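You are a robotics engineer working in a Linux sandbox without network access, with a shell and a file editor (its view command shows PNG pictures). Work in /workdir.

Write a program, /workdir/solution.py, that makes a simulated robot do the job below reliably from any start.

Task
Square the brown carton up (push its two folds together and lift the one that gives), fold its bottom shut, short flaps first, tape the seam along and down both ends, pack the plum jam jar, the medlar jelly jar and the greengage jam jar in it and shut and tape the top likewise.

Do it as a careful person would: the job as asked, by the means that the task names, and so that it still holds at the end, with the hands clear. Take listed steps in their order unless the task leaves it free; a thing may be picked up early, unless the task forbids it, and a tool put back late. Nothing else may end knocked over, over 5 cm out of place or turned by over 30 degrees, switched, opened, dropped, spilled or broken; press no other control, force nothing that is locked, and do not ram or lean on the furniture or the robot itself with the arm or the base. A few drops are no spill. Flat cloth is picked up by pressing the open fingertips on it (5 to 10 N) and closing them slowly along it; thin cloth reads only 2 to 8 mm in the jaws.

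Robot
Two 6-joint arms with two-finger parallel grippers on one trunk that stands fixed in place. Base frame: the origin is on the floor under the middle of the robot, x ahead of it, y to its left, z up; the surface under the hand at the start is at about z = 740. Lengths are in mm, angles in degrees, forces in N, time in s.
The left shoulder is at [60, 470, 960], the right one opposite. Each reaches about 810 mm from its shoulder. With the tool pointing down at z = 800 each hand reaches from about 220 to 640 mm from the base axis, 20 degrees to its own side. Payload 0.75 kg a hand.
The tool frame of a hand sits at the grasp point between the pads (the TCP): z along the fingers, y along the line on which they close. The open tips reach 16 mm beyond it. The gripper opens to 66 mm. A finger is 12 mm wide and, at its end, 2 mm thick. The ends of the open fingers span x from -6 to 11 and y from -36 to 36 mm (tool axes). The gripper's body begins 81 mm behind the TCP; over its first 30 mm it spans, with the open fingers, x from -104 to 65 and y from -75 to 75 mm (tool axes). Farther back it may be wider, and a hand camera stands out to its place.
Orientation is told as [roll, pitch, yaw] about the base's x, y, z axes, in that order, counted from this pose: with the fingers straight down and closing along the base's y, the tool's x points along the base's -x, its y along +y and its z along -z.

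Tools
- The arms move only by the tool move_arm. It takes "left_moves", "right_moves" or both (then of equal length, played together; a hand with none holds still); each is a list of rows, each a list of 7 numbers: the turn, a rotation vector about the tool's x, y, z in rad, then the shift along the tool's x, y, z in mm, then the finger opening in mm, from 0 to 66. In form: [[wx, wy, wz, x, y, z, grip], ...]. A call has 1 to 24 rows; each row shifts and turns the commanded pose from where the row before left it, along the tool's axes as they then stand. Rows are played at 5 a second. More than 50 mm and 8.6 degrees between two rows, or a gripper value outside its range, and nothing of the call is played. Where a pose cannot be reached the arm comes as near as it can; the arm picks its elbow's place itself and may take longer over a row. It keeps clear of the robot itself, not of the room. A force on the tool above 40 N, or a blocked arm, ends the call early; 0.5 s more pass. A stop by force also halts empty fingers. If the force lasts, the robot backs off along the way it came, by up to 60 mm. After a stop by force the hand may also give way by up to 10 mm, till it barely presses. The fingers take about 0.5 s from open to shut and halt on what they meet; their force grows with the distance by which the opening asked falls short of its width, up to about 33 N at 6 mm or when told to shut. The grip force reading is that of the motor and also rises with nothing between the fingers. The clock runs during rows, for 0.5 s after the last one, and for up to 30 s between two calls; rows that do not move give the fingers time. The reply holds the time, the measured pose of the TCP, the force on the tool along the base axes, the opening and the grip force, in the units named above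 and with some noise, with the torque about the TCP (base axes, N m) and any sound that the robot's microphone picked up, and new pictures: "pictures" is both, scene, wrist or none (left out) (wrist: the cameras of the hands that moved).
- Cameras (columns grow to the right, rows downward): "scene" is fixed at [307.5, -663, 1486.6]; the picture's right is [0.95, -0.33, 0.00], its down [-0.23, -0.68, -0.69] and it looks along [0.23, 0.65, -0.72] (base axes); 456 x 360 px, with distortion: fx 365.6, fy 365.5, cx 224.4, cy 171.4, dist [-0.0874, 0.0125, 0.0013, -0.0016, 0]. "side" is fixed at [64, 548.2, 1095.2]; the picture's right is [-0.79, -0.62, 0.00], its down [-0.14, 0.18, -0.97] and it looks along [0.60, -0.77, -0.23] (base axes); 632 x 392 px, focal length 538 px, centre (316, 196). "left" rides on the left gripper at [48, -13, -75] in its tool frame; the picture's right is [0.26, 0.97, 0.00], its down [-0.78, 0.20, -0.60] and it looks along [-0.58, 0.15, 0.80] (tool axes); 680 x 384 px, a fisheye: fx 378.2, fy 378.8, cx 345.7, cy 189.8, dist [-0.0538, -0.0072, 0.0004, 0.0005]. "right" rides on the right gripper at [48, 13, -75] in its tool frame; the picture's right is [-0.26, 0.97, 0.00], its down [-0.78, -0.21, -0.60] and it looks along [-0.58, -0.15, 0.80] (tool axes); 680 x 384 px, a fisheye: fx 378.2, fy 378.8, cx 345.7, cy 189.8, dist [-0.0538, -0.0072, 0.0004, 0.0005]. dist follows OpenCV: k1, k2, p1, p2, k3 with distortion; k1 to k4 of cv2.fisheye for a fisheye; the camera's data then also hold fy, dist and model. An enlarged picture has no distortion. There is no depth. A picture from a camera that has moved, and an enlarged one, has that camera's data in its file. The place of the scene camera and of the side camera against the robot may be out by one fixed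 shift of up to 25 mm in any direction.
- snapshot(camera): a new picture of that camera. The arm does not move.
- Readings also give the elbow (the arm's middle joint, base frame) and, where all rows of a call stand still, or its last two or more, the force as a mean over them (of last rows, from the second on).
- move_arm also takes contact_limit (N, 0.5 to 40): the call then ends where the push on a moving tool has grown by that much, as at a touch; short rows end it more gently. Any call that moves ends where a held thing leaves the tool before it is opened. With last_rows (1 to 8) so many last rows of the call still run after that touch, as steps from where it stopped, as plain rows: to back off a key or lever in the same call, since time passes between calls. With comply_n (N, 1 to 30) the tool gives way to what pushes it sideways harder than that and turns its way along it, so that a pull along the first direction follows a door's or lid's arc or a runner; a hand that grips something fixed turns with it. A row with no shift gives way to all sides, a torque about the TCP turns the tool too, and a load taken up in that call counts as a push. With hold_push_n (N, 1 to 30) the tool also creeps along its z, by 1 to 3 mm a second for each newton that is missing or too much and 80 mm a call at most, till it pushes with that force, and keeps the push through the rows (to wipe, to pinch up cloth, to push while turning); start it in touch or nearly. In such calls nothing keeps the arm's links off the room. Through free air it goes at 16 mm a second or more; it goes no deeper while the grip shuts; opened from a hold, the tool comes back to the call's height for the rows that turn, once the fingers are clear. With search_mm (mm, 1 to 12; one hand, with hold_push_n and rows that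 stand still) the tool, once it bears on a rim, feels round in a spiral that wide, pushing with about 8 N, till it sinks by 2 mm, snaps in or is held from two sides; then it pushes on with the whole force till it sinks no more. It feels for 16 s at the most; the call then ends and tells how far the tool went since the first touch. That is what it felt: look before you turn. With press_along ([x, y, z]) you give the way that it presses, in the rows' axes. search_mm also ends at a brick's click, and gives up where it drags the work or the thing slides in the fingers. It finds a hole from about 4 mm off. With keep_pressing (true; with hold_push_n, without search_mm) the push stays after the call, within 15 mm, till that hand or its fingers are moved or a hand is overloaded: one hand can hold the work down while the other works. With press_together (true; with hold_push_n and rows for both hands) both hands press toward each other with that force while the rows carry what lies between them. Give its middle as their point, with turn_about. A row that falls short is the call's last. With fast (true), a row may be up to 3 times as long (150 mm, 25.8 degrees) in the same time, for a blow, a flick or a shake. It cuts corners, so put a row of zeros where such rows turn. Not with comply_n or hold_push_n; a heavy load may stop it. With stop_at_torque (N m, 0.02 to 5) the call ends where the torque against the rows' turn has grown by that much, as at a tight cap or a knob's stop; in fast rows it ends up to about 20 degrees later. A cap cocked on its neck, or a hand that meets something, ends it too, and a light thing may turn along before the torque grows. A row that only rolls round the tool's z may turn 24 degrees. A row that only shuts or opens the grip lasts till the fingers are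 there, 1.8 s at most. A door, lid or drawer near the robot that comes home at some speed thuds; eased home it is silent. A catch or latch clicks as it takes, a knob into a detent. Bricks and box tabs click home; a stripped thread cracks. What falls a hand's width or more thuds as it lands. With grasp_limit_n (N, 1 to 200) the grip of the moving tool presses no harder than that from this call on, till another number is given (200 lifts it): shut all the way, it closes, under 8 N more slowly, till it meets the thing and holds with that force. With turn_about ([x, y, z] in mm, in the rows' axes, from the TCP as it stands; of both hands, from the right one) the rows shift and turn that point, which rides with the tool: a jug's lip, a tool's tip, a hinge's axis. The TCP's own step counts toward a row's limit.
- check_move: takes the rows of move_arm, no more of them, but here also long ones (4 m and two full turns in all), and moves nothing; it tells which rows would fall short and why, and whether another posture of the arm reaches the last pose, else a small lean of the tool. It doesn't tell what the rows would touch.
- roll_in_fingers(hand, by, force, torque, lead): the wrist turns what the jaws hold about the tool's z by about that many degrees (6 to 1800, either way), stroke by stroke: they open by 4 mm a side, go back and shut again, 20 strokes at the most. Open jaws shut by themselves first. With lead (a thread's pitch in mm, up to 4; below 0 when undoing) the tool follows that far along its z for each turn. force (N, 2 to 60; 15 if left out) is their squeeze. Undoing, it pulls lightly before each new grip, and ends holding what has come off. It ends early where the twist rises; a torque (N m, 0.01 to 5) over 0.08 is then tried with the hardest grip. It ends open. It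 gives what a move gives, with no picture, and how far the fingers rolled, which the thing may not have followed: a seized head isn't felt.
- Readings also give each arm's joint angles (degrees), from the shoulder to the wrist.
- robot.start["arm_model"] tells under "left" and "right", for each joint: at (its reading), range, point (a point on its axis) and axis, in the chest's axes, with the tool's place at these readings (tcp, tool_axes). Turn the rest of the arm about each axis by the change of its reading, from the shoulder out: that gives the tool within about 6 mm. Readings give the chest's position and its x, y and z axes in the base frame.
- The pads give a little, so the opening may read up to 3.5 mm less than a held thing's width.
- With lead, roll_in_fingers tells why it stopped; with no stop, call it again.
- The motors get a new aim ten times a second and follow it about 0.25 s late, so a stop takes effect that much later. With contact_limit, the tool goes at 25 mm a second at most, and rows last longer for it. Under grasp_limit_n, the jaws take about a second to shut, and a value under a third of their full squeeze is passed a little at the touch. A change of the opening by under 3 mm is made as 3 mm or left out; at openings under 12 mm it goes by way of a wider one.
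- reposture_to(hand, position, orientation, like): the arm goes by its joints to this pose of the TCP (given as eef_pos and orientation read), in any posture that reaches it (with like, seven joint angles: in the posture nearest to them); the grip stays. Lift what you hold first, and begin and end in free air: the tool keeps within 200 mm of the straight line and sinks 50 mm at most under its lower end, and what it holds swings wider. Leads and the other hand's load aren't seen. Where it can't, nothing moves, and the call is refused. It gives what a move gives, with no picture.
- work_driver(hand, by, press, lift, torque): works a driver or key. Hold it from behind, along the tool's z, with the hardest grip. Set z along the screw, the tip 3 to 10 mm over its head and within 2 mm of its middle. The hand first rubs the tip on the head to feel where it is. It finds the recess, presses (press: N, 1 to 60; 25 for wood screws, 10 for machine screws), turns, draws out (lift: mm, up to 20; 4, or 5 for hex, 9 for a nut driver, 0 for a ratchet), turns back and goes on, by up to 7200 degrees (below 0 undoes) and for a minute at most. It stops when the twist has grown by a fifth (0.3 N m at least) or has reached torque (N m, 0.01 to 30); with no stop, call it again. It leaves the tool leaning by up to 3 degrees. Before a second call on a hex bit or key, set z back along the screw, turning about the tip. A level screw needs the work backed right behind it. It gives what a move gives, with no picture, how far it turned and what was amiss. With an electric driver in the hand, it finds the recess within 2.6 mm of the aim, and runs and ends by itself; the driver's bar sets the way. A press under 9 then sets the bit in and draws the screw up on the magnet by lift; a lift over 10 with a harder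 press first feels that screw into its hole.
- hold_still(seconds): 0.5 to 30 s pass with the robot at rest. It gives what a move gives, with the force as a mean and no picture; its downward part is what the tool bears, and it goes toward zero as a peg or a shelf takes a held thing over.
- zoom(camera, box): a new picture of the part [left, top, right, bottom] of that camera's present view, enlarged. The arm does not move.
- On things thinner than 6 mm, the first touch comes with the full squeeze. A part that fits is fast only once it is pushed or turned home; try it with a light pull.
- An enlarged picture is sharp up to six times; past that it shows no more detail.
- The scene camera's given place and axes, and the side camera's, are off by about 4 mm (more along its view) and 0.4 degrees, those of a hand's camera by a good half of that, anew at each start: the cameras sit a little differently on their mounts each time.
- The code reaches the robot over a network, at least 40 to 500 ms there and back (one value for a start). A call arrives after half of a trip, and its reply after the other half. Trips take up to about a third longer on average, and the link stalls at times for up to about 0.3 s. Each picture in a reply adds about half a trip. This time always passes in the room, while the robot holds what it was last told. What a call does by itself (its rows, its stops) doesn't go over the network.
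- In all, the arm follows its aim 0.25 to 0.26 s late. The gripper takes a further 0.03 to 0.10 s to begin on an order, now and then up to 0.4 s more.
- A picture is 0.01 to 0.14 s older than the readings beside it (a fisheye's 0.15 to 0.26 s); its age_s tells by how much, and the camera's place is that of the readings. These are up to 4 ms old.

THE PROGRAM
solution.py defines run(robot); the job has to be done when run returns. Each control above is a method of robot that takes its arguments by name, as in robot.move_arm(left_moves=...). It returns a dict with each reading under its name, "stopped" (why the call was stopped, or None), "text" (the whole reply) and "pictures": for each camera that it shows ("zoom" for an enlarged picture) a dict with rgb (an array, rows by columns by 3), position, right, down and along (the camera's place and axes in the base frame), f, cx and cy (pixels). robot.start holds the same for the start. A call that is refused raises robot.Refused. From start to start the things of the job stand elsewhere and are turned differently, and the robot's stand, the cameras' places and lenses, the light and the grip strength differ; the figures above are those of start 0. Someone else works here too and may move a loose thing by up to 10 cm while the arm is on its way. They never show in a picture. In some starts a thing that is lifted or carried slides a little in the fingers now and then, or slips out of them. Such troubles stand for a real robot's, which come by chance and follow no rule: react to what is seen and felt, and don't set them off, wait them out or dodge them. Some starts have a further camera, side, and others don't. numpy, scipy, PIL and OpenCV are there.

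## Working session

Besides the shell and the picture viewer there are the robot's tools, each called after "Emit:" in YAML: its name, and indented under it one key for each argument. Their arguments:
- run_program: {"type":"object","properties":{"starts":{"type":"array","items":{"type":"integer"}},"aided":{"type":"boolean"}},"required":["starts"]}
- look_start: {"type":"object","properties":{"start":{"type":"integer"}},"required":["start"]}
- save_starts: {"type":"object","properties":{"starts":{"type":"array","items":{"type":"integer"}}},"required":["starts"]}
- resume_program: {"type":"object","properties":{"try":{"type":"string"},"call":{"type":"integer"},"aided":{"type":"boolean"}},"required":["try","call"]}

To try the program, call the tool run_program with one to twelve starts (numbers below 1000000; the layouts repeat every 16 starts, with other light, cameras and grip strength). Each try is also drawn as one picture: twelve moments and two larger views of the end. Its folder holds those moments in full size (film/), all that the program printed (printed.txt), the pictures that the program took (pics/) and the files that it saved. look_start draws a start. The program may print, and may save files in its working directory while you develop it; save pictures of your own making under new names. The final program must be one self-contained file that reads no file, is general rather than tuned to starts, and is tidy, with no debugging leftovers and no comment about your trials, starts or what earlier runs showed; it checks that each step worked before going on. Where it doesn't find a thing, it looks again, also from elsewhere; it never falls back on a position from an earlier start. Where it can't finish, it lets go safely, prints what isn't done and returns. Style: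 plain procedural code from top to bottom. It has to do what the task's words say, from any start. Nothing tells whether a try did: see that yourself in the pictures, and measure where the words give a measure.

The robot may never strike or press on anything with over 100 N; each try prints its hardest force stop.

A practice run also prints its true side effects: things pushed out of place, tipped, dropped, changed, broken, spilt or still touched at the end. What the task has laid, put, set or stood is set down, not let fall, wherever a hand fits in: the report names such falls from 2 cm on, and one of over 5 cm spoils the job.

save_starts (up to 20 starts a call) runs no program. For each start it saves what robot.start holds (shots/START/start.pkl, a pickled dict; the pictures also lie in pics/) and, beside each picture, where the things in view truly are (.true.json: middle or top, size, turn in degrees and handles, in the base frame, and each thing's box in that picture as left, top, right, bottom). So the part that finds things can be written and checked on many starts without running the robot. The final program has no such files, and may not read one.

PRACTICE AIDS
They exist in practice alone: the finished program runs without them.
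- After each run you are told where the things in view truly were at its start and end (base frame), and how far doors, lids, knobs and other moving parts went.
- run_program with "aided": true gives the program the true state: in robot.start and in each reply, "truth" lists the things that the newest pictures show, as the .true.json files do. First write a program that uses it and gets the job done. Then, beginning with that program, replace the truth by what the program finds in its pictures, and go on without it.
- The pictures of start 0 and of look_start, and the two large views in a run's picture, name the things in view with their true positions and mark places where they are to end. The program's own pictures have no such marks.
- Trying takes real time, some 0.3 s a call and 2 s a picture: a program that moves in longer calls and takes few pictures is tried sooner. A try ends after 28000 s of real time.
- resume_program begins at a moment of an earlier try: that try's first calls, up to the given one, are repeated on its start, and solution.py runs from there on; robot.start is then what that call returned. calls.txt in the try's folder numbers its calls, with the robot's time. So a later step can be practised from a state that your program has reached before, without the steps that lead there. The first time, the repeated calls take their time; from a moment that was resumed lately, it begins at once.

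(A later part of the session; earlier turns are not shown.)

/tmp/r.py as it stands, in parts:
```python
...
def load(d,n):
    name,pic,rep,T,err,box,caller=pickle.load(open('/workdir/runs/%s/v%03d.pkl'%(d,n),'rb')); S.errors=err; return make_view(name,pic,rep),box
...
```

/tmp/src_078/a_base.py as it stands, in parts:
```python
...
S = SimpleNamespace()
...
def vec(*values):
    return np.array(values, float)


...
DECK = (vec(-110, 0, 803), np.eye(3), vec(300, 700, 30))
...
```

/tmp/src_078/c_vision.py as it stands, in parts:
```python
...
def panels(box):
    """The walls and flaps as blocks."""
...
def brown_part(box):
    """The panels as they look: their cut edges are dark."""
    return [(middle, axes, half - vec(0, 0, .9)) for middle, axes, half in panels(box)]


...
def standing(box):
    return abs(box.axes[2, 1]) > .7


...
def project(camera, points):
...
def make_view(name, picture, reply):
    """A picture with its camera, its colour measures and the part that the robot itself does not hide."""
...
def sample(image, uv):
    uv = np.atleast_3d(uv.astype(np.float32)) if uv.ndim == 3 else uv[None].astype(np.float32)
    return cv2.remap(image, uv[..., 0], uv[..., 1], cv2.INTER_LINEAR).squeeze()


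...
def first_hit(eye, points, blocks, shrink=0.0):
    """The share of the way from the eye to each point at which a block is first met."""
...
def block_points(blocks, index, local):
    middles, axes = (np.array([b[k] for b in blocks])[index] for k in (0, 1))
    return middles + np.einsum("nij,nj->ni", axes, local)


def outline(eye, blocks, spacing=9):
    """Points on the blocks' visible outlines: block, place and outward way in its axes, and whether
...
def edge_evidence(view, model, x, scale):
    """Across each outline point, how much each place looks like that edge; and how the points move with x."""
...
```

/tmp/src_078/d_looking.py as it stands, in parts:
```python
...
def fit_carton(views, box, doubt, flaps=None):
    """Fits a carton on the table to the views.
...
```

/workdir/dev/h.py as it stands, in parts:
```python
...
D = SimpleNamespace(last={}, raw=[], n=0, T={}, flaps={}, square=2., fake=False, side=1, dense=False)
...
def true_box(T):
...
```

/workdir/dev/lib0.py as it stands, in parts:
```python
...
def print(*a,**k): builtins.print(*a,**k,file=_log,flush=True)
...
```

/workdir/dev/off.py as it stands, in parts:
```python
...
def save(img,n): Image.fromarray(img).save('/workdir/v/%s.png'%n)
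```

```bash
cd /workdir && cat src/c_vision.py src/d_looking.py
```

```text
# ---------------------------------------------------------------- the carton's model

LENGTH, WIDTH, CARD, FLAP = 200.0, 140.0, 3.5, 70.0
WALLS = ("front", "back", "left", "right")


def carton(middle, axes, square=90.0, flaps=None):
    """A carton: its middle, its axes (along the seam, toward the top, from front to back), the angle
    between its walls and the angles of the folded flaps, by (wall, end), with end +1 for the top."""
    return SimpleNamespace(middle=middle, axes=axes, square=square, flaps=dict(flaps or {}))


def wall_frame(box, wall):
    """A wall's middle, its lengthwise direction, its outward normal, its half length and half height."""
    along, up, back = box.axes.T
    across = along * cos(box.square) + back * sin(box.square)
    if wall in ("front", "back"):
        s = 1 if wall == "back" else -1
        return box.middle + s * (across * WIDTH + back * CARD) / 2, along, s * back, LENGTH / 2, 48.0
    s = 1 if wall == "right" else -1
    out = s * np.cross(up, across)
    return box.middle + (s * along * LENGTH + out * CARD) / 2, across, out, WIDTH / 2, 44.5


def hinge(box, wall, end):
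    """The middle of a flap's crease, the direction of the unfolded flap and the wall's outward normal."""
    middle, _, out, _, height = wall_frame(box, wall)
    return middle + end * height * box.axes[:, 1], end * box.axes[:, 1], out


def on_flap(crease, angle, radius, above=0.0):
    """A point at a radius from the crease and some way over the outer face of a flap folded by angle."""
    pivot, up, out = crease
    return pivot + radius * (up * cos(angle) - out * sin(angle)) + (above + CARD / 2) * (out * cos(angle) + up * sin(angle))


def panels(box):
    """The walls and flaps as blocks."""
    blocks = []
    for wall in WALLS:
        middle, along, out, half, height = wall_frame(box, wall)
        blocks.append((middle, np.column_stack([along, box.axes[:, 1], out]), vec(half, height, CARD / 2)))
        for end in (1, -1):
            pivot, up, _ = hinge(box, wall, end)
            angle = box.flaps.get((wall, end), 0)
            way = up * cos(angle) - out * sin(angle)
            blocks.append((pivot + way * FLAP / 2, np.column_stack([along, way, np.cross(along, way)]),
                           vec(half - 3.8, FLAP / 2, CARD / 2)))
    return blocks


def brown_part(box):
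    """The panels as they look: their cut edges are dark."""
    return [(middle, axes, half - vec(0, 0, .9)) for middle, axes, half in panels(box)]


def flat_carton(x, y, yaw, square=2.0):
    """A carton that lies on its front wall."""
    return carton(vec(x, y, TABLE + CARD + WIDTH / 2 * sin(square)), turn(Z * yaw), square)


def standing(box):
    return abs(box.axes[2, 1]) > .7


def upper_end(box):
    return 1 if box.axes[2, 1] > 0 else -1


# ---------------------------------------------------------------- the other things' models

SPOKES = unit(np.array([(x, y, z) for x in (-1, 0, 1) for y in (-1, 0, 1) for z in (-1, 0, 1) if x or y or z], float))


def drum(middle, radius, half_height):
    """Points that span an upright cylinder."""
    return np.array([middle + heading(a) * radius + Z * z for a in range(0, 360, 12) for z in (half_height, -half_height)])


def bar(middle, half, rounding):
    """Points that span a block with rounded edges."""
    return np.array([middle + (half - rounding) * corner + spoke * rounding for corner in np.sign(SPOKES[SPOKES.all(1)])
                     for spoke in SPOKES if (spoke * corner >= 0).all()])


# The tape gun's frame has its origin in the roller, x from the handle to the nose and z along the roller, up as it lies.
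GUN_HANDLE, GUN_ROLL = bar(vec(-226.5, 31.9, .5), vec(63.7, 10.5, 15.8), 4.2), drum(vec(-104.4, 57.1, 0), 53.8, 24.2)
GUN_PARTS, GUN_MIDDLE = [(GUN_HANDLE, "red"), (GUN_ROLL, "tape")], vec(-138.5, 50.5, 0)
GUN_FROM_ABOVE = {1: GUN_PARTS + [(drum(vec(-104.4, 57.1, 24), 36.6, .5), "red")],
                  -1: [(np.minimum(GUN_HANDLE, vec(-181, 99, 99)), "red"), (GUN_ROLL[GUN_ROLL[:, 1] > 76], "tape")]}

JARS = {"plum jam jar": "purple", "medlar jelly jar": "orange", "greengage jam jar": "green"}
JAR_RADIUS, JAR_HEIGHT = 25.5, 64.0
LID_CHECK = cv2.getStructuringElement(cv2.MORPH_ELLIPSE, (13, 13))  # Fills the white checks on the lids.
JAR_PARTS = [(np.vstack([drum(Z * 25, JAR_RADIUS, 24), drum(Z * 58, 24.5, 6)]), "other")]

# The leaflet leans back from its origin, the middle of its lower edge, along its x.
LEAFLET_SLOPE, LEAFLET_WIDTH, LEAFLET_LENGTH = vec(.45, 0, .893), 420.0, 297.0


def solids(pose, parts):
    return [(*pose, points, tone) for points, tone in parts]


# ---------------------------------------------------------------- cameras

def project(camera, points):
    c = (points - camera.position) @ camera.axes
    k = camera.dist
    if camera.fisheye:
        r = norm(c[..., :2]) + 1e-9
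        t = np.minimum(np.arctan2(r, c[..., 2]), 1.6)
        x, y = np.moveaxis(c[..., :2], -1, 0) * t * (1 + t**2 * (k[0] + t**2 * (k[1] + t**2 * (k[2] + t**2 * k[3])))) / r
    else:
        x, y = np.clip(np.moveaxis(c[..., :2], -1, 0) / np.maximum(c[..., 2], 1), -1.5, 1.5)
        r2 = x * x + y * y
        s = 1 + r2 * (k[0] + r2 * (k[1] + r2 * k[4]))
        x, y = x * s + 2 * k[2] * x * y + k[3] * (r2 + 2 * x * x), y * s + k[2] * (r2 + 2 * y * y) + 2 * k[3] * x * y
    return np.stack([x, y], -1) * camera.focal + camera.centre


def nudged(camera, d):
    return SimpleNamespace(**{**vars(camera), "position": camera.position + d[:3], "axes": turn(d[3:6]) @ camera.axes})


def placed(view, errors=None):
    """A hand camera's view, put where the arm's errors say that it was."""
    errors = S.errors[view.hand] if errors is None else errors
    p, R = true_pose(view.hand, view.joints[view.hand], errors)
    return SimpleNamespace(**{**vars(view), "position": p + R @ (view.mount[0] + errors[2, :3]),
                              "axes": R @ turn(errors[2, 3:]) @ view.mount[1], "errors": errors})


def ramp(v, low, high):
    return np.clip((v - low) / (high - low), 0, 1)


def make_view(name, picture, reply):
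    """A picture with its camera, its colour measures and the part that the robot itself does not hide."""
    view = SimpleNamespace(
        hand=name if name in HANDS else None, rgb=picture["rgb"], position=np.array(picture["position"]),
        axes=np.column_stack([picture[k] for k in ("right", "down", "along")]),
        focal=vec(picture["f"], picture.get("fy", picture["f"])), centre=vec(picture["cx"], picture["cy"]),
        dist=picture.get("dist", np.zeros(5)), fisheye=picture.get("model") == "fisheye",
        joints={h: read_joints(reply, h) for h in HANDS})
    if view.hand:
        tcp, R = read_pose(reply, name)
        view.mount = (R.T @ (view.position - tcp) - TCP_TO_TIP, R.T @ view.axes)
        view = placed(view)
    smooth = cv2.GaussianBlur(view.rgb.astype(np.float32), (0, 0), .8) + 4
    red, yellow = np.log(smooth[..., 0] / smooth[..., 1]), np.log(smooth[..., 1] / smooth[..., 2])
    view.light = np.log(smooth.mean(2) + 10)
    bluish = (red + yellow < -.03) & (red < -.02) & (yellow < .12) & (smooth[..., 2] > 85)
    table = np.median(np.vstack([np.stack([red, yellow, view.light], -1)[bluish], (-.1, -.04, 5.3)]), 0)
    view.warmth = red + yellow
    glow = view.warmth - (255 - smooth[..., 0]) * .003  # The cameras wash bright colours out.
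    burnt = ramp(smooth, 246, 256)  # What a channel has lost where it is at its top is guessed from the others.
    yellow = yellow * (1 + .6 * burnt[..., 1])
    red, yellow = np.maximum(red, red + (.55 * yellow - red) * burnt[..., 0]) - table[0], yellow - table[1]
    warm, other = ramp(red, 0, .1) * ramp(yellow - .55 * red, 0, .12), ramp(np.hypot(red, .8 * yellow), .07, .18)
    view.tones = {"brown": warm * ramp(red + yellow, .27, .47), "orange": warm * ramp(glow, .5, .72),
                  "red": ramp(red - yellow, .2, .8) * ramp(yellow, -.3, -.1), "other": other,
                  "white": ramp(red + yellow + view.light - table[2], .05, .3) * ramp(-red - yellow, -.4, -.28),
                  "green": ramp(-red, .02, .15) * ramp(yellow, .18, .34), "purple": ramp(red, .12, .28) * ramp(-yellow, .05, .2)}
    view.tones["tape"] = (view.tones["brown"] + view.tones["orange"]) / 2
    view.tones["chequered"] = ramp(cv2.blur(np.abs(view.light - cv2.blur(view.light, (9, 9))), (11, 11)), .03, .07)
    for tone in (*JARS.values(), "other"):
        view.tones[tone] = cv2.morphologyEx(view.tones[tone], cv2.MORPH_CLOSE, LID_CHECK)
    hidden = np.zeros(red.shape, np.uint8)
    for hand in HANDS:
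        balls = arm_balls(hand, view.joints[hand], reply[hand + "_gripper_width"])
        n = len(FINGER_BALLS)
        groups = [balls[:n], balls[n:2 * n]] + ([] if hand == name else list(balls[2 * n:, None]))
        for group in groups:
            points = (group[:, None, :3] + SPOKES * (group[:, None, 3:] + (3 if hand == name else 14))).reshape(-1, 3)
            points = points[unit(points - view.position) @ view.axes[:, 2] > .1]
            if len(points):
                cv2.fillConvexPoly(hidden, cv2.convexHull(project(view, points).astype(np.int32)), 1)
    view.clear = 1 - hidden.astype(np.float32)
    return view


def sample(image, uv):
    uv = np.atleast_3d(uv.astype(np.float32)) if uv.ndim == 3 else uv[None].astype(np.float32)
    return cv2.remap(image, uv[..., 0], uv[..., 1], cv2.INTER_LINEAR).squeeze()


# ---------------------------------------------------------------- searching the table

def ring(middle, radius, count=10):
    return np.array([middle + heading(360 * k / count) * radius for k in range(count)])


def row(start, end, count=6):
    return np.linspace(start, end, count)


def rectangle(a, b):
    return np.vstack([row(vec(-a, s * b, 0), vec(a, s * b, 0), 9) for s in (1, -1)] + [
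        row(vec(s * a, -b, 0), vec(s * a, b, 0), 7) for s in (1, -1)])


# What a thing looks like from above: a tone, a height, whether it shows or not, and points in the thing's frame.
LEAFLET_MARKS = [("white", 740, -1, row(vec(-12, -200, 0), vec(-12, 200, 0), 20)),
                 ("white", 750, 1, row(vec(5, -200, 0), vec(5, 200, 0), 20)),
                 ("white", 770, 1, np.array([(15, v, 0) for v in (-203, 203)])),
                 ("white", 770, -1, np.array([(15, v, 0) for v in (-222, 222)]))]


def gun_marks(side):
    """Upside down (side -1), the gun's plate hides most of its roll."""
    hub = vec(34, 7, 0)
    marks = [("red", 780, 1, row(vec(-50, -19, 0), vec(-140, -19, 0))), ("orange", 794, 1, ring(hub, 45, 20)[2:9]),
             ("red", 780, -1, np.vstack([row(vec(-50, v, 0), vec(-140, v, 0)) for v in (-54, 16)])),
             ("red", 794, 1, ring(hub, 29, 20)[4:7]), ("red", 794, side, ring(hub - Y * 8, 17))]
    return [(*mark[:3], mark[3] * vec(1, side, 1)) for mark in marks]


def jar_marks(name):
    return [(JARS[name], TABLE + JAR_HEIGHT, sign, ring(STILL, radius, 14)) for sign, radius in ((1, 9), (1, 19), (-1, 33))] + [
        ("other", TABLE, 1, ring(STILL, 18)), ("brown", TABLE, -1, ring(STILL, 50))]


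def packed_jar_marks(name):
    return [(tone, TABLE + 2 * CARD + JAR_HEIGHT, 1, ring(STILL, radius, 14)) for tone in (JARS[name], "chequered") for radius in (9, 19)]


def lying_jar_marks(name):
    lid = [(JARS[name], TABLE + 46, 1, row(vec(u, -12, 0), vec(u, 12, 0))) for u in (24, 27)]
    return lid + [("other", TABLE + JAR_RADIUS, sign, rectangle(33 - 10 * sign, 26 - 9 * sign)) for sign in (1, -1)]


def carton_marks(box):
    """The marks of a carton that lies or stands as the given one does."""
    axes = turn(Z * azimuth(box.axes[:, 0]))
    reach = np.array([np.abs((middle - box.middle) @ axes) + np.abs(axes.T @ own) @ half for middle, own, half in panels(box)])
    half, top = reach.max(0)[:2], box.middle[2] + reach[::3, 2].max()
    return [("brown", z, sign, rectangle(*half - 15 * sign)) for z in (TABLE + 8, top - 3) for sign in (1, -1)]


def shows(views, tone, points):
    """From 1 where the views show a tone at the points to -1 where they do not; 0 where none sees them."""
    total, weight = 0, .15
    for view in views:
        uv = project(view, points)
        seen = sample(view.clear, uv) * (first_hit(view.position, points, [DECK], -12) > 1)
        seen = seen * np.minimum(500 / norm(points - view.position), 1) ** 4
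        total, weight = total + seen * (2 * sample(view.tones[tone], uv) - 1), weight + seen
    return total / weight


def search(views, marks, middle, reach, yaws=(0,), step=4):
    """The place within reach of a point and the yaw at which a thing's marks fit best, and how well, up to 1."""
    margin, count = int(max(norm(mark[3]).max() for mark in marks) / step) + 2, int(reach / step)
    line = np.arange(-count - margin, count + margin + 1) * step
    grid = level(middle) + line[:, None, None] * X + line[:, None] * Y
    maps = {(tone, z): shows(views, tone, grid + Z * z).astype(np.float32) for tone, z, _, _ in marks}
    best, size = (-1, None, None), 2 * count + 1
    for yaw in yaws:
        score = 0
        for tone, z, sign, points in marks:
            cells = np.round(points @ turn(Z * yaw).T / step).astype(int) + margin
            score = score + sign * sum(maps[tone, z][i:i + size, j:j + size] for i, j, _ in cells) / len(cells) / len(marks)
        i, j = np.unravel_index(cv2.blur(score, (3, 3)).argmax(), score.shape)
        best = max(best, (score[i, j], grid[i + margin, j + margin], yaw), key=lambda b: b[0])
    return best[1], best[2], best[0]


# ---------------------------------------------------------------- fitting outlines

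def first_hit(eye, points, blocks, shrink=0.0):
    """The share of the way from the eye to each point at which a block is first met."""
    first = np.full(points.shape[:-1], np.inf)
    for middle, axes, half in blocks:
        start, way = (eye - middle) @ axes, (points - eye) @ axes + 1e-9
        a, b = (shrink - half - start) / way, (half - shrink - start) / way
        enter, leave = np.minimum(a, b).max(-1), np.maximum(a, b).min(-1)
        first = np.where((enter < leave) & (enter > 0), np.minimum(first, enter), first)
    return first


def block_points(blocks, index, local):
    middles, axes = (np.array([b[k] for b in blocks])[index] for k in (0, 1))
    return middles + np.einsum("nij,nj->ni", axes, local)


def outline(eye, blocks, spacing=9):
    """Points on the blocks' visible outlines: block, place and outward way in its axes, and whether
    only background lies beyond."""
    index, local, outward = [], [], []
    for i, (middle, axes, half) in enumerate(blocks):
        seen_from = (eye - middle) @ axes
        for k in np.flatnonzero(half > 5):
            u, v = (k + 1) % 3, (k + 2) % 3
            for su, sv in ((1, 1), (1, -1), (-1, 1), (-1, -1)):
                if (su * seen_from[u] > half[u]) == (sv * seen_from[v] > half[v]):
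                    continue
                n = int(2 * half[k] / spacing)
                p = np.zeros((n, 3))
                p[:, k], p[:, u], p[:, v] = ((np.arange(n) + .5) / n * 2 - 1) * half[k], su * half[u], sv * half[v]
                way = unit(np.cross(p - seen_from, np.eye(3)[k]))
                index += [i] * n
                local.append(p)
                outward.append(way * np.sign(way[:, u] * su + way[:, v] * sv)[:, None])
    index, local, outward = np.array(index), np.vstack(local), np.vstack(outward)
    points = block_points(blocks, index, local)
    distance = norm(points - eye)
    near, far = (block_points(blocks, index, local + d * outward) for d in (2.5, 6))
    beyond = first_hit(eye, near, blocks)
    keep = (first_hit(eye, points, blocks, .3) > 1 - 2 / distance) & (beyond > 1 + 8 / distance)
    keep &= first_hit(eye, points, [DECK], -12) > 1
    return index[keep], local[keep], outward[keep], (np.isinf(beyond) & np.isinf(first_hit(eye, far, blocks)))[keep]


def silhouette(eye, shapes, spacing=4):
    """The same for convex solids, each as if it stood alone."""
    rows = []
    for i, (origin, axes, points, _) in enumerate(shapes):
        hull = ConvexHull(np.vstack([(eye - origin) @ axes, points]))
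        for corners, plane in zip(hull.simplices, hull.equations):
            if 0 in corners:
                a, b = hull.points[corners[corners > 0]]
                n = int(norm(b - a) / spacing + .75)
                rows += [(i, a + (b - a) * (k + .5) / n, plane[:3], True) for k in range(n)]
    return map(np.array, zip(*rows))


def edge_evidence(view, model, x, scale):
    """Across each outline point, how much each place looks like that edge; and how the points move with x."""
    camera, blocks = model(x)
    plain = len(blocks[0]) == 3
    index, local, outward, rim = (outline if plain else silhouette)(camera.position, blocks)
    tones = np.array(["brown" if plain else b[3] for b in blocks])[index]

    def pixels(values, offset=0):
        camera, blocks = model(values)
        return project(camera, block_points(blocks, index, local + offset))

    uv = pixels(x)
    normal = unit(pixels(x, outward) - uv)
    slopes = np.stack([((pixels(x + .1 * e) - uv) * normal).sum(1) / .1 for e in np.eye(len(x))], 1)
    width = int(np.clip(scale / 2, 2, 8))
    reach = int(2.5 * scale + width + 1)
    across = np.arange(-reach, reach + 1.0)
    grid = uv[:, None] + across[:, None] * normal[:, None]

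    def profile(image):
        return sum(sample(image, grid + k * normal[:, None, ::-1] * [1, -1]) for k in (-3, 0, 3)) / 3

    def fall(image, w):
        return cv2.filter2D(profile(image), -1, np.r_[np.ones(w), 0, -np.ones(w)][None] / w)

    clear = cv2.erode((profile(view.clear) > .99).astype(np.uint8), np.ones((1, 2 * width + 1), np.uint8))
    inner = .4 * ramp(np.abs(fall(view.light, 2)), 0, .25) ** 2 * (scale < 8)
    outer = sum(ramp(fall(view.tones[tone], width), 0, 1) ** 2 * (tones == tone)[:, None] for tone in set(tones))
    evidence = (np.where(rim[:, None], outer, inner) if plain else outer + 5 * inner * (scale < 5)) * clear
    return evidence, across, slopes, rim & (clear[:, reach] > 0)


def fit_outline(views, model, spread, scales):
    """Finds the values x, around zero by spread, for which model(view, x) = (camera, blocks) fits the views.

    Returns x, its covariance and the share of the silhouette that was found.
    """
    x, prior = np.zeros(len(spread)), np.diag(1 / np.square(spread))
    for scale in scales:
        found = [edge_evidence(v, lambda values: model(v, values), x, scale) for v in views]
        evidence, slopes, rim = (np.concatenate([f[k] for f in found]) for k in (0, 2, 3))
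        across, step = found[0][1], np.zeros(len(x))
        for _ in range(4):
            likely = evidence * np.exp(-.5 * ((across - (slopes @ step)[:, None]) / scale) ** 2)
            weight = likely.max(1) / (likely.max(1) + .1) / (scale * scale + 1) / 4
            information = slopes.T * weight @ slopes + prior
            step = np.linalg.solve(information, slopes.T * weight @ (likely @ across / (likely.sum(1) + 1e-9)) - prior @ x)
        x = x + step
    return x, np.linalg.inv(information), (likely.max(1)[rim] > .15).sum() / max(rim.sum(), 25)


def fingertips(view):
    """Where the corners of the open fingertips should lie in a hand's view."""
    p, R = true_pose(view.hand, view.joints[view.hand], view.errors)
    return project(view, p + np.array([(6, 33.2, 0), (6, -33.2, 0)]) @ R.T)


def find_fingertips(views):
    """Where they do lie. The fingers stand still in the views of a hand, while the room moves."""
    light = np.sort([cv2.GaussianBlur(v.rgb.max(2).astype(np.float32), (0, 0), .7) for v in views], 0)[2:].mean(0)
    corners = []
    for slant, corner in zip((.35, -.35), fingertips(views[0])):
        left, top = (corner - 45).astype(int)
        window = light[top:top + 110, left:left + 90]
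        labels = cv2.connectedComponents((window < np.percentile(window, [10, 75]).mean()).astype(np.uint8))[1]
        rows, columns = np.nonzero(labels == np.bincount(labels[labels > 0]).argmax())
        height = rows + slant * columns
        highest = height < height.min() + 1.5
        corners.append((left + columns[highest].mean(), top + rows[highest].mean()))
    return np.array(corners)


def calibrate(views, place):
    """Finds the arms' errors and the flat carton's place (x, y, yaw) from hand views of it."""
    spread = np.array([[1, 1, 1, 3, 3, 3], [2.5, 2.5, 2.5, .3, .3, .3], [2.3, 2.3, 2.3, .3, .3, .3]])
    slack = np.diag(np.square([.7, .7, .7, .15, .15, .15]))
    own = {h: [v for v in views if v.hand == h] for h in HANDS}
    tips = {h: find_fingertips(own[h]) for h in HANDS}
    for doubt, scales in ((4, (32, 24, 16, 10, 6, 4, 2.5)), (1.5, (10, 6, 4, 2.5, 1.5)), (1, (4, 2.5, 1.5, 1.5))):
        blocks, start, sightings = brown_part(flat_carton(*place)), place, []
        for view in map(placed, views):
            d, covariance, share = fit_outline([view], lambda v, x: (nudged(v, x), blocks), doubt * vec(4, 4, 4, 1, 1, 1), scales)
            if share > .6:
                sightings.append((view, nudged(view, d), np.linalg.inv(np.linalg.cholesky(covariance + slack))))

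        def misfit(x):
            errors, W = dict(zip(HANDS, x[3:].reshape(2, 3, 6) * spread)), turn(Z * (x[2] - start[2]))
            rows = [x[3:]] + [(fingertips(placed(own[h][0], errors[h])) - tips[h]).ravel() / 1.5 for h in HANDS]
            for view, seen, whiten in sightings:
                camera = placed(view, errors[view.hand])
                position = W.T @ (camera.position - vec(*x[:2], 0)) + vec(*start[:2], 0)
                rows.append(whiten @ np.r_[position - seen.position, turn_of(W.T @ camera.axes @ seen.axes.T)])
            return np.concatenate(rows)

        best = least_squares(misfit, np.r_[place, np.ravel([S.errors[h] / spread for h in HANDS])], loss="soft_l1", f_scale=2, max_nfev=12)
        place, S.errors = best.x[:3], dict(zip(HANDS, best.x[3:].reshape(2, 3, 6) * spread))
    agree = [s[0].hand for s, r in zip(sightings, norm(best.fun[44:].reshape(-1, 6))) if r < 5]
    return place, min(agree.count(h) for h in HANDS)


# ---------------------------------------------------------------- looking

def begin(robot):
    S.robot, S.things, S.jars, S.packed, S.maybe = robot, {}, {}, [], []
    S.box, S.doubted, S.held = None, STILL, {h: None for h in HANDS}
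    S.gun_home, S.gun_astray = None, False
    S.errors, S.load = {h: np.zeros((3, 6)) for h in HANDS}, {h: NOTHING for h in HANDS}
    S.weight, S.point = {h: 0 for h in HANDS}, {h: STILL for h in HANDS}
    S.aim, S.command, S.lead, S.trim, S.push, S.unsure = {}, {}, {}, {}, {}, {}
    take(robot.start)
    S.opening = {h: min(max(width(h), 0), 66) for h in HANDS}
    for hand in HANDS:
        start_afresh(hand)


def look(name):
    wait(.5)
    return make_view(name, S.robot.snapshot(camera=name)["pictures"][name], S.reply)


def camera_pose(hand, target, toward, elevation, distance, roll=0):
    """The pose at which a hand's camera faces a target from a level direction."""
    s = SIDE[hand]
    along = -toward * cos(elevation) - Z * sin(elevation)
    R = turn(along * roll) @ tool_axes(along, np.cross(along, Z)) @ tool_axes(vec(-.58, .15 * s, .8), vec(.26 * s, .97, 0)).T
    return target - along * distance - R @ (vec(48, -13 * s, -75) - TCP_TO_TIP), R


def face(hand, target, bearing, elevation, distance):
    """Takes a hand to where its camera faces a target, as nearly from the given side as it can."""
    best, blocks = (-1e9, None), obstacles()
    for swing in (0, -20, 20, -45, 45):
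        for rise in (0, 12, -12):
            for roll in range(0, 360, 30):
                pose = camera_pose(hand, target, heading(bearing + swing), min(elevation + rise, 88), distance, roll)
                q, room = joints_for(hand, pose, 1)
                score = -abs(swing) - abs(rise) - .1 * np.abs(q - S.aim[hand]).sum()
                if room > 8 and score > best[0] and clearance(hand, q, 66, blocks) > 25:
                    best = score, q
    if best[1] is None:
        raise Unreachable("the %s hand finds no place to look from" % hand)
    travel(hand, best[1], 66)


def put_carton(box):
    S.box, S.things["carton"] = box, panels(box)


def fit_carton(views, box, doubt, flaps=None):
    """Fits a carton on the table to the views.

    doubt is in mm; flaps gives the doubt in the angles of those that may have moved.
    """
    flaps = flaps or {}

    def shaped(x):
        angles = {**box.flaps, **{key: box.flaps.get(key, 0) + a for key, a in zip(flaps, x[7:])}}
        rise = 0 if standing(box) else WIDTH / 2 * (sin(box.square + x[6]) - sin(box.square))
        return carton(box.middle + x[:3] + Z * rise, turn(x[3:6]) @ box.axes, box.square + x[6], angles)

    def model(view, x):
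        return view, brown_part(shaped(x))

    spread = vec(doubt, doubt, 2, 1, 1, doubt / 2, doubt / 3, *flaps.values())
    scales = [s for s in (32, 24, 16, 10, 6, 4, 2.5, 1.5, 1.5) if s < 1.5 * max([doubt, *flaps.values()]) + 3]
    x, _, share = fit_outline(views, model, spread, scales)
    return shaped(x), share


def survey(doubt=8, flap_doubt=6):
    """Looks at the carton with both hands and brings its model up to date. S.maybe lists shapes that it may have instead."""
    views, first = [], S.box

    def fit(shape, doubt):
        upper = [(wall, upper_end(shape)) for wall in WALLS if standing(shape)]
        return fit_carton(views, shape, doubt, {key: flap_doubt for key in upper if shape.flaps.get(key) != 90})

    def sought(shape):
        yaw = azimuth(shape.axes[:, 0])
        place, found, _ = search(views, carton_marks(shape), shape.middle, 160, yaw + np.arange(-40, 41, 4), 5)
        return carton(place + Z * shape.middle[2], turn(Z * (found - yaw)) @ shape.axes, shape.square, shape.flaps)

    for bearing, elevation, distance, enough in ((100, 55, 330, .8), (140, 62, 430, .78), (120, 72, 470, .7))[not standing(first):]:
        for hand in HANDS:
            face(hand, first.middle + Z * 40 * standing(first), SIDE[hand] * bearing, elevation, distance)
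        views += [look(hand) for hand in HANDS]
        box, share = fit(first, doubt)
        for shape in (first, *S.maybe):
            if share < .9:
                box, share = max((box, share), fit(sought(shape), 14), key=lambda found: found[1])
        note("survey", share, *show(box))  #D
        if share > enough:
            S.maybe = []
            put_carton(box)
            truth("  is", (), ())  #D
            return
    raise Trouble("the carton does not look as it should")


def follow(hand):
    """Brings the carton's model up to date from where a hand stands, while the other one holds the work."""
    box, share = fit_carton([look(hand)], S.box, 8)
    note("follow", share, box.middle - S.box.middle, turn_of(box.axes @ S.box.axes.T))  #D
    if share > .7:
        put_carton(box)


def recheck(*hands):
    """A last look before the hands touch the carton. A doubt that a survey has since cleared is not raised again."""
    box, share = fit_carton([look(hand) for hand in hands], S.box, 6)
    off = norm(box.middle - S.box.middle) + 1.5 * norm(turn_of(box.axes @ S.box.axes.T))
    note("recheck", sys._getframe(1).f_code.co_name, share, off)  #D
    if (share < .6 or off > 11) and norm(S.box.middle - S.doubted) > 5:
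        S.doubted = S.box.middle
        raise Trouble("the carton is not where it was")
```

```bash
cd /workdir && cat dev/vm.py dev/lib.py dev/ev.py; python3 - <<'E'
import pickle,glob
for f in sorted(glob.glob('/workdir/runs/078_start139/v*.pkl'))[:44]:
    v=pickle.load(open(f,'rb')); print(f[-8:-4],v[0][0],v[6],round(v[2]['time_s']),end=' | ')
E
```

```text
"""python3 dev/vm.py RUN caller cols scale [first last] : montage of saved views by caller -> v/a.png"""
import sys,glob,pickle,numpy as np
from PIL import Image
d,who,cols,sc=sys.argv[1],sys.argv[2],int(sys.argv[3]),float(sys.argv[4]); ims=[]
exec(open('/workdir/dev/lib.py').read())
for f in sorted(glob.glob('/workdir/runs/%s/v*.pkl'%d)):
    x=pickle.load(open(f,'rb'))
    if x[-1] in who.split(',') or f[-7:-4] in who.split(','): ims.append(x[1]['rgb']); print(f[-8:],x[0],x[2]['time_s'],end='; ')
if len(sys.argv)>5: ims=ims[int(sys.argv[5]):int(sys.argv[6])]
w,h=int(680*sc),int(384*sc); M=Image.new('RGB',(w*cols,h*((len(ims)+cols-1)//cols)))
for i,im in enumerate(ims): M.paste(Image.fromarray(im).resize((w,h),Image.LANCZOS),(i%cols*w,i//cols*h))
M.save('/workdir/v/a.png')
import glob,pickle,sys
exec(''.join(open(f).read() for f in sorted(glob.glob('/workdir/src/[a-y]_*.py'))))
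def note(*a): pass
from PIL import Image
np.set_printoptions(precision=1,suppress=True,linewidth=150)
S.errors={h:np.zeros((3,6)) for h in HANDS}; S.load={h:np.zeros((0,4)) for h in HANDS}; S.things={}
def refresh(v):
    "recompute the colour measures of an old view"
    import inspect
    pic=dict(rgb=v.rgb,position=v.position,right=v.axes[:,0],down=v.axes[:,1],along=v.axes[:,2],f=1,cx=0,cy=0)
    rep=pickle.load(open('/workdir/shots/0/start.pkl','rb')); w=make_view('scene',pic,rep); v.tones=w.tones; v.light=w.light; return v
_h=open('/workdir/dev/h.py').read(); D=SimpleNamespace(last={},T={},flaps={},square=90.,fake=True)
exec(_h[_h.index('def true_box'):_h.index('def truth')])
"""python3 dev/ev.py RUNPREFIX : survey fits and the first search redone offline with the present sources"""
exec(open('/workdir/dev/lib.py').read())
from multiprocessing import Pool
def one(d):
    R=[pickle.load(open(f,'rb')) for f in sorted(glob.glob(d+'/v*.pkl'))[:130]]; sh=[]; er=[]
    for a,b in zip(R,R[1:]):
        if a[-1]==b[-1]=='survey' and a[0]=='left' and b[0]=='right' and len(sh)<8:
            S.errors=a[4]; V=[make_view(*x[:3]) for x in (a,b)]; D.flaps={}; t=true_box({t['name']:t for x in (a,b) for t in x[3] or []})
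            if t is None: continue
            box,s=fit_carton(V,t,8); sh.append(s); er.append(box.middle-t.middle)
    k=[i for i,x in enumerate(R) if x[-1]=='locate_jar' or x[-1]=='survey'][0]; S.errors=R[k][4]; V=[make_view(*x[:3]) for x in R[:k] if x[-1] in('overview','calibration_views')][:16]
    T={t['name']:t for x in R[:k] for t in x[3] or []}; o=''
    for n in JARS: p,_,s=search(V,jar_marks(n),vec(450,150,0),330); o+=' %.2f/%.0f'%(s,norm(level(p-T[n]['centre'])))
    p,y,s=search(V,gun_marks(1),vec(440,-480,0),260,range(0,360,4)); o+=' gun %.2f/%.0f'%(s,norm(level(p-T['red tape gun']['centre'])))
    p,y,s=search(V,LEAFLET_MARKS,vec(650,-150,0),240,range(-30,31,2),5); o+=' leaf %.2f %s %.0f'%(s,(p-T['leaflet']['centre'])[:2].round(),y-T['leaflet']['yaw']-90) if 'leaflet' in T else ''
    return '%s share min %.2f mean %.2f spread %.1f |%s'%(d.split('/')[-1],min(sh),np.mean(sh),norm(er-np.median(er,0)).mean(),o)
with Pool(2,maxtasksperchild=1) as P: print('\n'.join(P.map(one,[d for p in sys.argv[1:] for d in sorted(glob.glob('/workdir/runs/%s*'%p))],1)))
v001 l overview 5 | v002 l overview 10 | v003 r overview 17 | v004 r overview 22 | v005 l calibration_views 31 | v006 l calibration_views 37 | v007 l calibration_views 42 | v008 l calibration_views 55 | v009 l calibration_views 59 | v010 l calibration_views 63 | v011 r calibration_views 78 | v012 r calibration_views 85 | v013 r calibration_views 92 | v014 r calibration_views 98 | v015 r calibration_views 112 | v016 r calibration_views 118 | v017 l locate_jar 144 | v018 l locate_jar 180 | v019 l locate_jar 211 | v020 l survey 247 | v021 r survey 249 | v023 l survey 290 | v024 r survey 292 | v026 l survey 334 | v027 r survey 336 | v028 l calibration_views 339 | v029 l calibration_views 344 | v030 l calibration_views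 355 | v031 l calibration_views 360 | v032 l calibration_views 366 | v033 l calibration_views 373 | v034 l calibration_views 387 | v035 l calibration_views 392 | v036 r calibration_views 400 | v037 r calibration_views 405 | v038 r calibration_views 412 | v039 r calibration_views 419 | v040 r calibration_views 426 | v041 r calibration_views 436 | v042 r calibration_views 442 | v043 r calibration_views 448 | v044 l recheck 475 | v045 r recheck 477 | v052 l survey 546 | 
```

```bash
cd /workdir && ls runs/078_start139/v*.pkl | sed -n 45,56p | tr '\n' ' '; python3 dev/vm.py 078_start139 survey 3 .65 8 14
```

```text
runs/078_start139/v053.pkl runs/078_start139/v054.pkl runs/078_start139/v056.pkl runs/078_start139/v057.pkl runs/078_start139/v058.pkl runs/078_start139/v059.pkl runs/078_start139/v060.pkl runs/078_start139/v061.pkl runs/078_start139/v062.pkl runs/078_start139/v063.pkl runs/078_start139/v064.pkl runs/078_start139/v065.pkl v020.pkl left 247.3; v021.pkl right 249.2; v023.pkl left 290.3; v024.pkl right 292.1; v026.pkl left 333.8; v027.pkl right 335.6; v052.pkl left 546.3; v053.pkl right 548.2; v056.pkl left 599.9; v057.pkl right 601.8; v058.pkl left 608.0; v059.pkl right 609.9; v060.pkl left 618.5; v061.pkl right 620.4; v062.pkl left 648.8; v063.pkl right 650.6; v064.pkl left 657.5; v065.pkl right 659.4; v066.pkl left 668.0; v067.pkl right 669.9; v068.pkl left 698.3; v069.pkl right 700.1; v070.pkl left 707.2; v071.pkl right 709.1; v072.pkl left 717.6; v073.pkl right 719.5; v074.pkl left 747.6; v075.pkl right 749.5; v076.pkl left 756.2; v077.pkl right 758.1; v078.pkl left 766.2; v079.pkl right 768.0; v080.pkl left 796.4; v081.pkl right 798.3; v082.pkl left 805.4; v083.pkl right 807.3; v084.pkl left 815.9; v085.pkl right 817.8; v086.pkl left 846.5; v087.pkl right 848.3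; v088.pkl left 855.1; v089.pkl right 857.0; v090.pkl left 865.1; v091.pkl right 867.0; v092.pkl left 894.6; v093.pkl right 896.4; v094.pkl left 903.0; v095.pkl right 904.9; v096.pkl left 913.0; v097.pkl right 914.8; v098.pkl left 942.4; v099.pkl right 944.2; v100.pkl left 950.9; v101.pkl right 952.8; v102.pkl left 961.0; v103.pkl right 962.9; 
```

View /workdir/v/a.png

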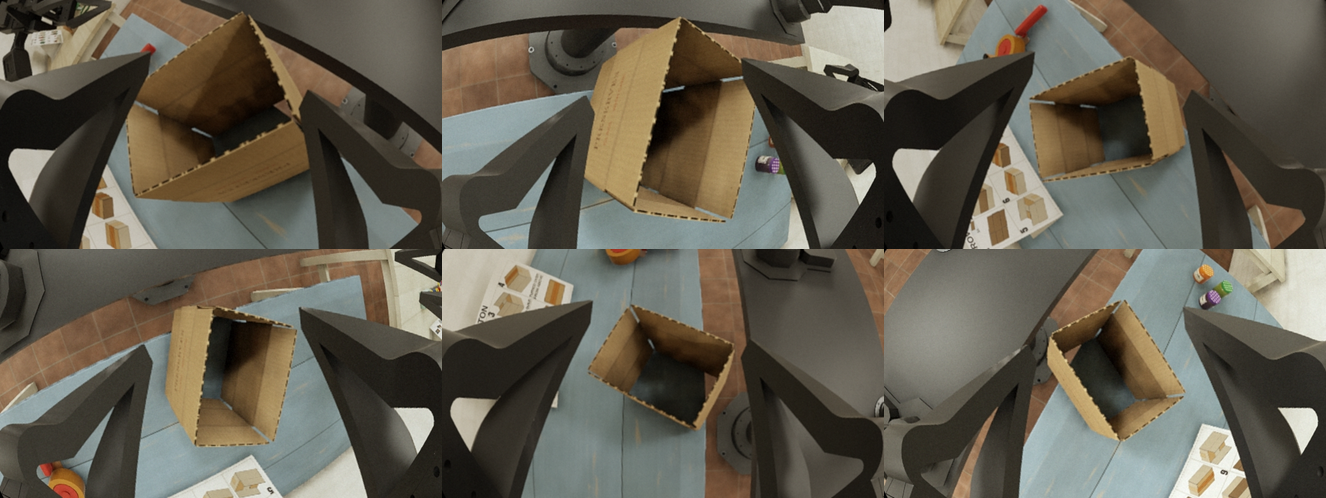

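```bash
cd /workdir && cat > dev/ov.py <<'E'
"""python3 dev/ov.py RUN nnn,nnn.. : fit the carton to these views and draw found (green) / missed (red) rim points"""
exec(open('/workdir/dev/lib.py').read())
R=[pickle.load(open('/workdir/runs/%s/v%s.pkl'%(sys.argv[1],n),'rb')) for n in sys.argv[2].split(',')]
S.errors=R[0][4]; V=[make_view(*x[:3]) for x in R]; D.flaps={}; t=true_box({t['name']:t for x in R for t in x[3] or []})
box,s=fit_carton(V,t,8); print(s,box.middle-t.middle); ims=[]
for v in V:
    B=brown_part(box); ev,ac,sl,rim=edge_evidence(v,lambda x:(v,B),np.zeros(1),1.5); i,l,o,r=outline(v.position,B); uv=project(v,block_points(B,i,l))
    ok=(ev*np.exp(-.5*(ac/1.5)**2)).max(1)>.15; im=v.rgb.copy(); tn=np.repeat((v.tones['brown']*255).astype(np.uint8)[...,None],3,2)
    for u,a,b in zip(uv,ok,rim):
        if b: [cv2.circle(m,tuple(int(k) for k in u),2,(0,255,0) if a else (255,0,0),-1) for m in (im,tn)]
    ims.append(np.vstack([im[:,130:560],tn[:,130:560]])); print((ok&rim).sum(),rim.sum())
Image.fromarray(np.hstack(ims)).save('/workdir/v/a.png')
E
python3 dev/ov.py 078_start139 057,058,059,060
```

```text
0.6256830601092896 [ 2.  2. -2.]
61 104
108 181
138 204
152 243
```

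View /workdir/v/a.png

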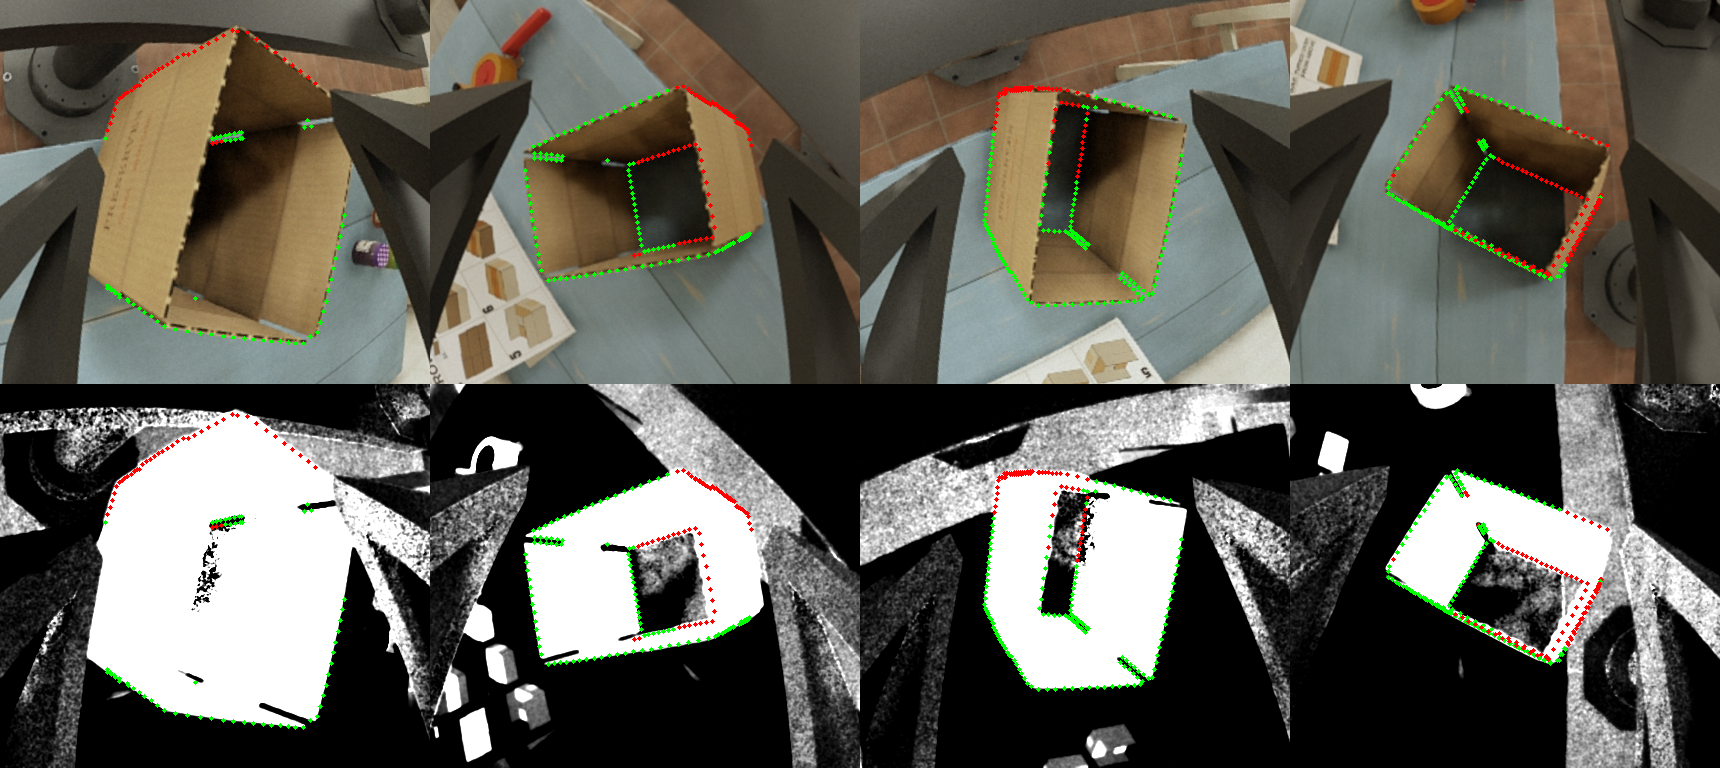

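```bash
cd /workdir && cat > /tmp/t2.py <<'E'
exec(open('/workdir/dev/lib.py').read())
np.set_printoptions(precision=2,suppress=True,linewidth=200)
def chroma(rgb):
    smooth = cv2.GaussianBlur(rgb.astype(np.float32), (0, 0), .8) + 4
    red, yellow = np.log(smooth[..., 0] / smooth[..., 1]), np.log(smooth[..., 1] / smooth[..., 2])
    light = np.log(smooth.mean(2) + 10)
    bluish = (red + yellow < -.03) & (red < -.02) & (yellow < .12) & (smooth[..., 2] > 85)
    table = np.median(np.vstack([np.stack([red, yellow, light], -1)[bluish], (-.1, -.04, 5.3)]), 0)
    return np.stack([red,yellow,light],-1),table
for d in sorted(glob.glob('/workdir/runs/07[48]_*')):
    out={}
    for f in sorted(glob.glob(d+'/v*.pkl'))[44:75]:
        x=pickle.load(open(f,'rb'))
        if x[-1]!='survey' or x[0] in out: continue
        D.flaps={}; t=true_box({t['name']:t for t in x[3] or []})
        if t is None or not standing(t): continue
        S.errors=x[4]; v=make_view(*x[:3]); C,tb=chroma(v.rgb); B=panels(t)
        P=np.vstack([m+ (np.random.rand(200,3)*2-1)*h*.8@a.T for m,a,h in B]); P=P[first_hit(v.position,P,B,.3)>.98]
        def at(P):
            uv=project(v,P); k=sample(v.clear,uv)>.99
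            return np.stack([sample(C[...,i],uv)[k] for i in range(3)],-1)-tb if k.sum()>5 else np.full((1,3),np.nan)
        c=at(P)
        F=np.c_[np.random.rand(3000)*400-150,np.random.rand(3000)*1600-800,np.zeros(3000)]; F=F[np.isinf(first_hit(v.position,F,B+[DECK,(vec(700,0,720),np.eye(3),vec(440,800,30))],-15))]
        K=np.c_[np.random.rand(500)*100+60,np.random.rand(500)*600-300,np.full(500,833)]; K=K[np.isinf(first_hit(v.position,K,B,-10))]
        fing=np.median(C[(v.clear<.1)&(C[...,2]<4.6)],0)-tb
        out[x[0]]=1
        print(d[-8:],x[0][0],'tb',tb,'C',np.median(c,0)[:2],np.percentile(c,10,0)[:2],'floor',np.median(at(F),0)[:2],'deck',np.median(at(K),0)[:2],'fing',fing[:2])
E
python3 /tmp/t2.py 2>&1 | grep -v Warn
```

```text
_start10 l tb [-0.12 -0.05  5.  ] C [0.37 0.47] [0.29 0.36] floor [0.02 0.08] deck [0.13 0.05] fing [0.16 0.12]
_start10 r tb [-0.09 -0.05  5.07] C [0.34 0.43] [0.21 0.31] floor [0.02 0.08] deck [0.12 0.05] fing [0.15 0.13]
_start12 l tb [-0.07 -0.03  5.17] C [0.32 0.47] [0.25 0.35] floor [0.31 0.23] deck [0.12 0.06] fing [0.17 0.14]
_start12 r tb [-0.07 -0.03  5.23] C [0.35 0.44] [0.25 0.36] floor [0.3  0.21] deck [0.12 0.06] fing [0.17 0.13]
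_start14 l tb [-0.04 -0.02  5.17] C [0.36 0.49] [0.27 0.39] floor [nan nan] deck [0.13 0.07] fing [0.18 0.15]
_start14 r tb [-0.03 -0.01  5.24] C [0.36 0.46] [0.28 0.39] floor [0.05 0.11] deck [0.15 0.1 ] fing [0.2  0.16]
4_start2 l tb [-0.04  0.    5.18] C [0.39 0.51] [0.3 0.4] floor [0.05 0.12] deck [0.15 0.09] fing [0.2  0.18]
4_start2 r tb [-0.08 -0.03  5.25] C [0.35 0.45] [0.21 0.34] floor [0.01 0.09] deck [0.11 0.06] fing [0.17 0.15]
_start23 l tb [-0.13 -0.03  5.26] C [0.34 0.44] [0.29 0.36] floor [0.32 0.21] deck [0.11 0.04] fing [0.13 0.1 ]
_start23 r tb [-0.15 -0.06  5.07] C [0.33 0.41] [0.27 0.33] floor [0.12 0.1 ] deck [0.12 0.05] fing [0.13 0.1 ]
4_start3 l tb [-0.1  -0.04  5.26] C [0.35 0.49] [0.27 0.39] floor [0.31 0.25] deck [0.11 0.06] fing [0.15 0.13]
4_start3 r tb [-0.09 -0.01  5.25] C [0.33 0.43] [0.22 0.33] floor [0.3  0.23] deck [0.12 0.07] fing [0.15 0.13]
4_start5 l tb [-0.1  -0.01  5.06] C [0.36 0.5 ] [0.26 0.35] floor [0.02 0.1 ] deck [0.12 0.07] fing [0.17 0.15]
4_start5 r tb [-0.06 -0.    5.33] C [0.29 0.42] [0.19 0.32] floor [0.01 0.1 ] deck [0.09 0.07] fing [0.17 0.18]
4_start8 l tb [-0.08 -0.01  5.04] C [0.35 0.45] [0.25 0.29] floor [0.02 0.07] deck [0.11 0.06] fing [0.13 0.08]
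4_start8 r tb [-0.11 -0.05  5.07] C [0.36 0.43] [0.24 0.32] floor [0.01 0.07] deck [0.12 0.09] fing [0.13 0.1 ]
8_start0 l tb [-0.12 -0.04  5.23] C [0.32 0.46] [0.25 0.33] floor [0.31 0.21] deck [0.11 0.05] fing [0.13 0.12]
8_start0 r tb [-0.12 -0.07  5.2 ] C [0.33 0.41] [0.26 0.34] floor [0.31 0.21] deck [0.11 0.05] fing [0.13 0.11]
start139 l tb [-0.08  0.03  4.91] C [0.39 0.55] [0.3  0.41] floor [0.34 0.27] deck [0.13 0.09] fing [0.18 0.18]
start139 r tb [-0.11  0.01  5.07] C [0.36 0.44] [0.27 0.38] floor [0.34 0.26] deck [0.12 0.08] fing [0.17 0.15]
_start15 l tb [-0.11 -0.    5.09] C [0.34 0.46] [0.27 0.33] floor [0.01 0.09] deck [0.13 0.07] fing [0.16 0.14]
_start15 r tb [-0.07 -0.01  5.5 ] C [0.37 0.43] [0.07 0.32] floor [0.04 0.08] deck [0.12 0.05] fing [0.19 0.13]
start150 l tb [-0.09 -0.05  5.14] C [0.36 0.46] [0.23 0.29] floor [nan nan] deck [0.12 0.06] fing [0.15 0.11]
start150 r tb [-0.07 -0.02  5.44] C [0.35 0.42] [0.16 0.31] floor [0.02 0.07] deck [0.12 0.04] fing [0.17 0.16]
start155 l tb [-0.04 -0.01  5.25] C [0.32 0.48] [0.24 0.36] floor [0.3  0.24] deck [0.11 0.06] fing [0.16 0.13]
start155 r tb [-0.05  0.    5.48] C [0.33 0.43] [0.2  0.35] floor [0.32 0.24] deck [0.11 0.06] fing [0.2  0.16]
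_start23 l tb [-0.13 -0.03  5.13] C [0.34 0.45] [0.29 0.37] floor [0.33 0.22] deck [0.11 0.04] fing [0.13 0.1 ]
_start23 r tb [-0.15 -0.06  5.11] C [0.33 0.41] [0.27 0.33] floor [0.13 0.1 ] deck [0.12 0.05] fing [0.13 0.1 ]
_start27 l tb [-0.06  0.    5.26] C [0.33 0.46] [0.26 0.34] floor [0.3  0.24] deck [0.11 0.05] fing [0.15 0.14]
_start27 r tb [-0.09 -0.03  5.17] C [0.32 0.42] [0.24 0.35] floor [0.31 0.24] deck [0.11 0.04] fing [0.15 0.13]
8_start6 l tb [-0.06 -0.    5.12] C [0.36 0.51] [0.23 0.34] floor [nan nan] deck [0.13 0.09] fing [0.19 0.16]
8_start6 r tb [-0.06 -0.04  5.19] C [0.38 0.47] [0.27 0.39] floor [0.04 0.11] deck [0.13 0.09] fing [0.18 0.15]
```

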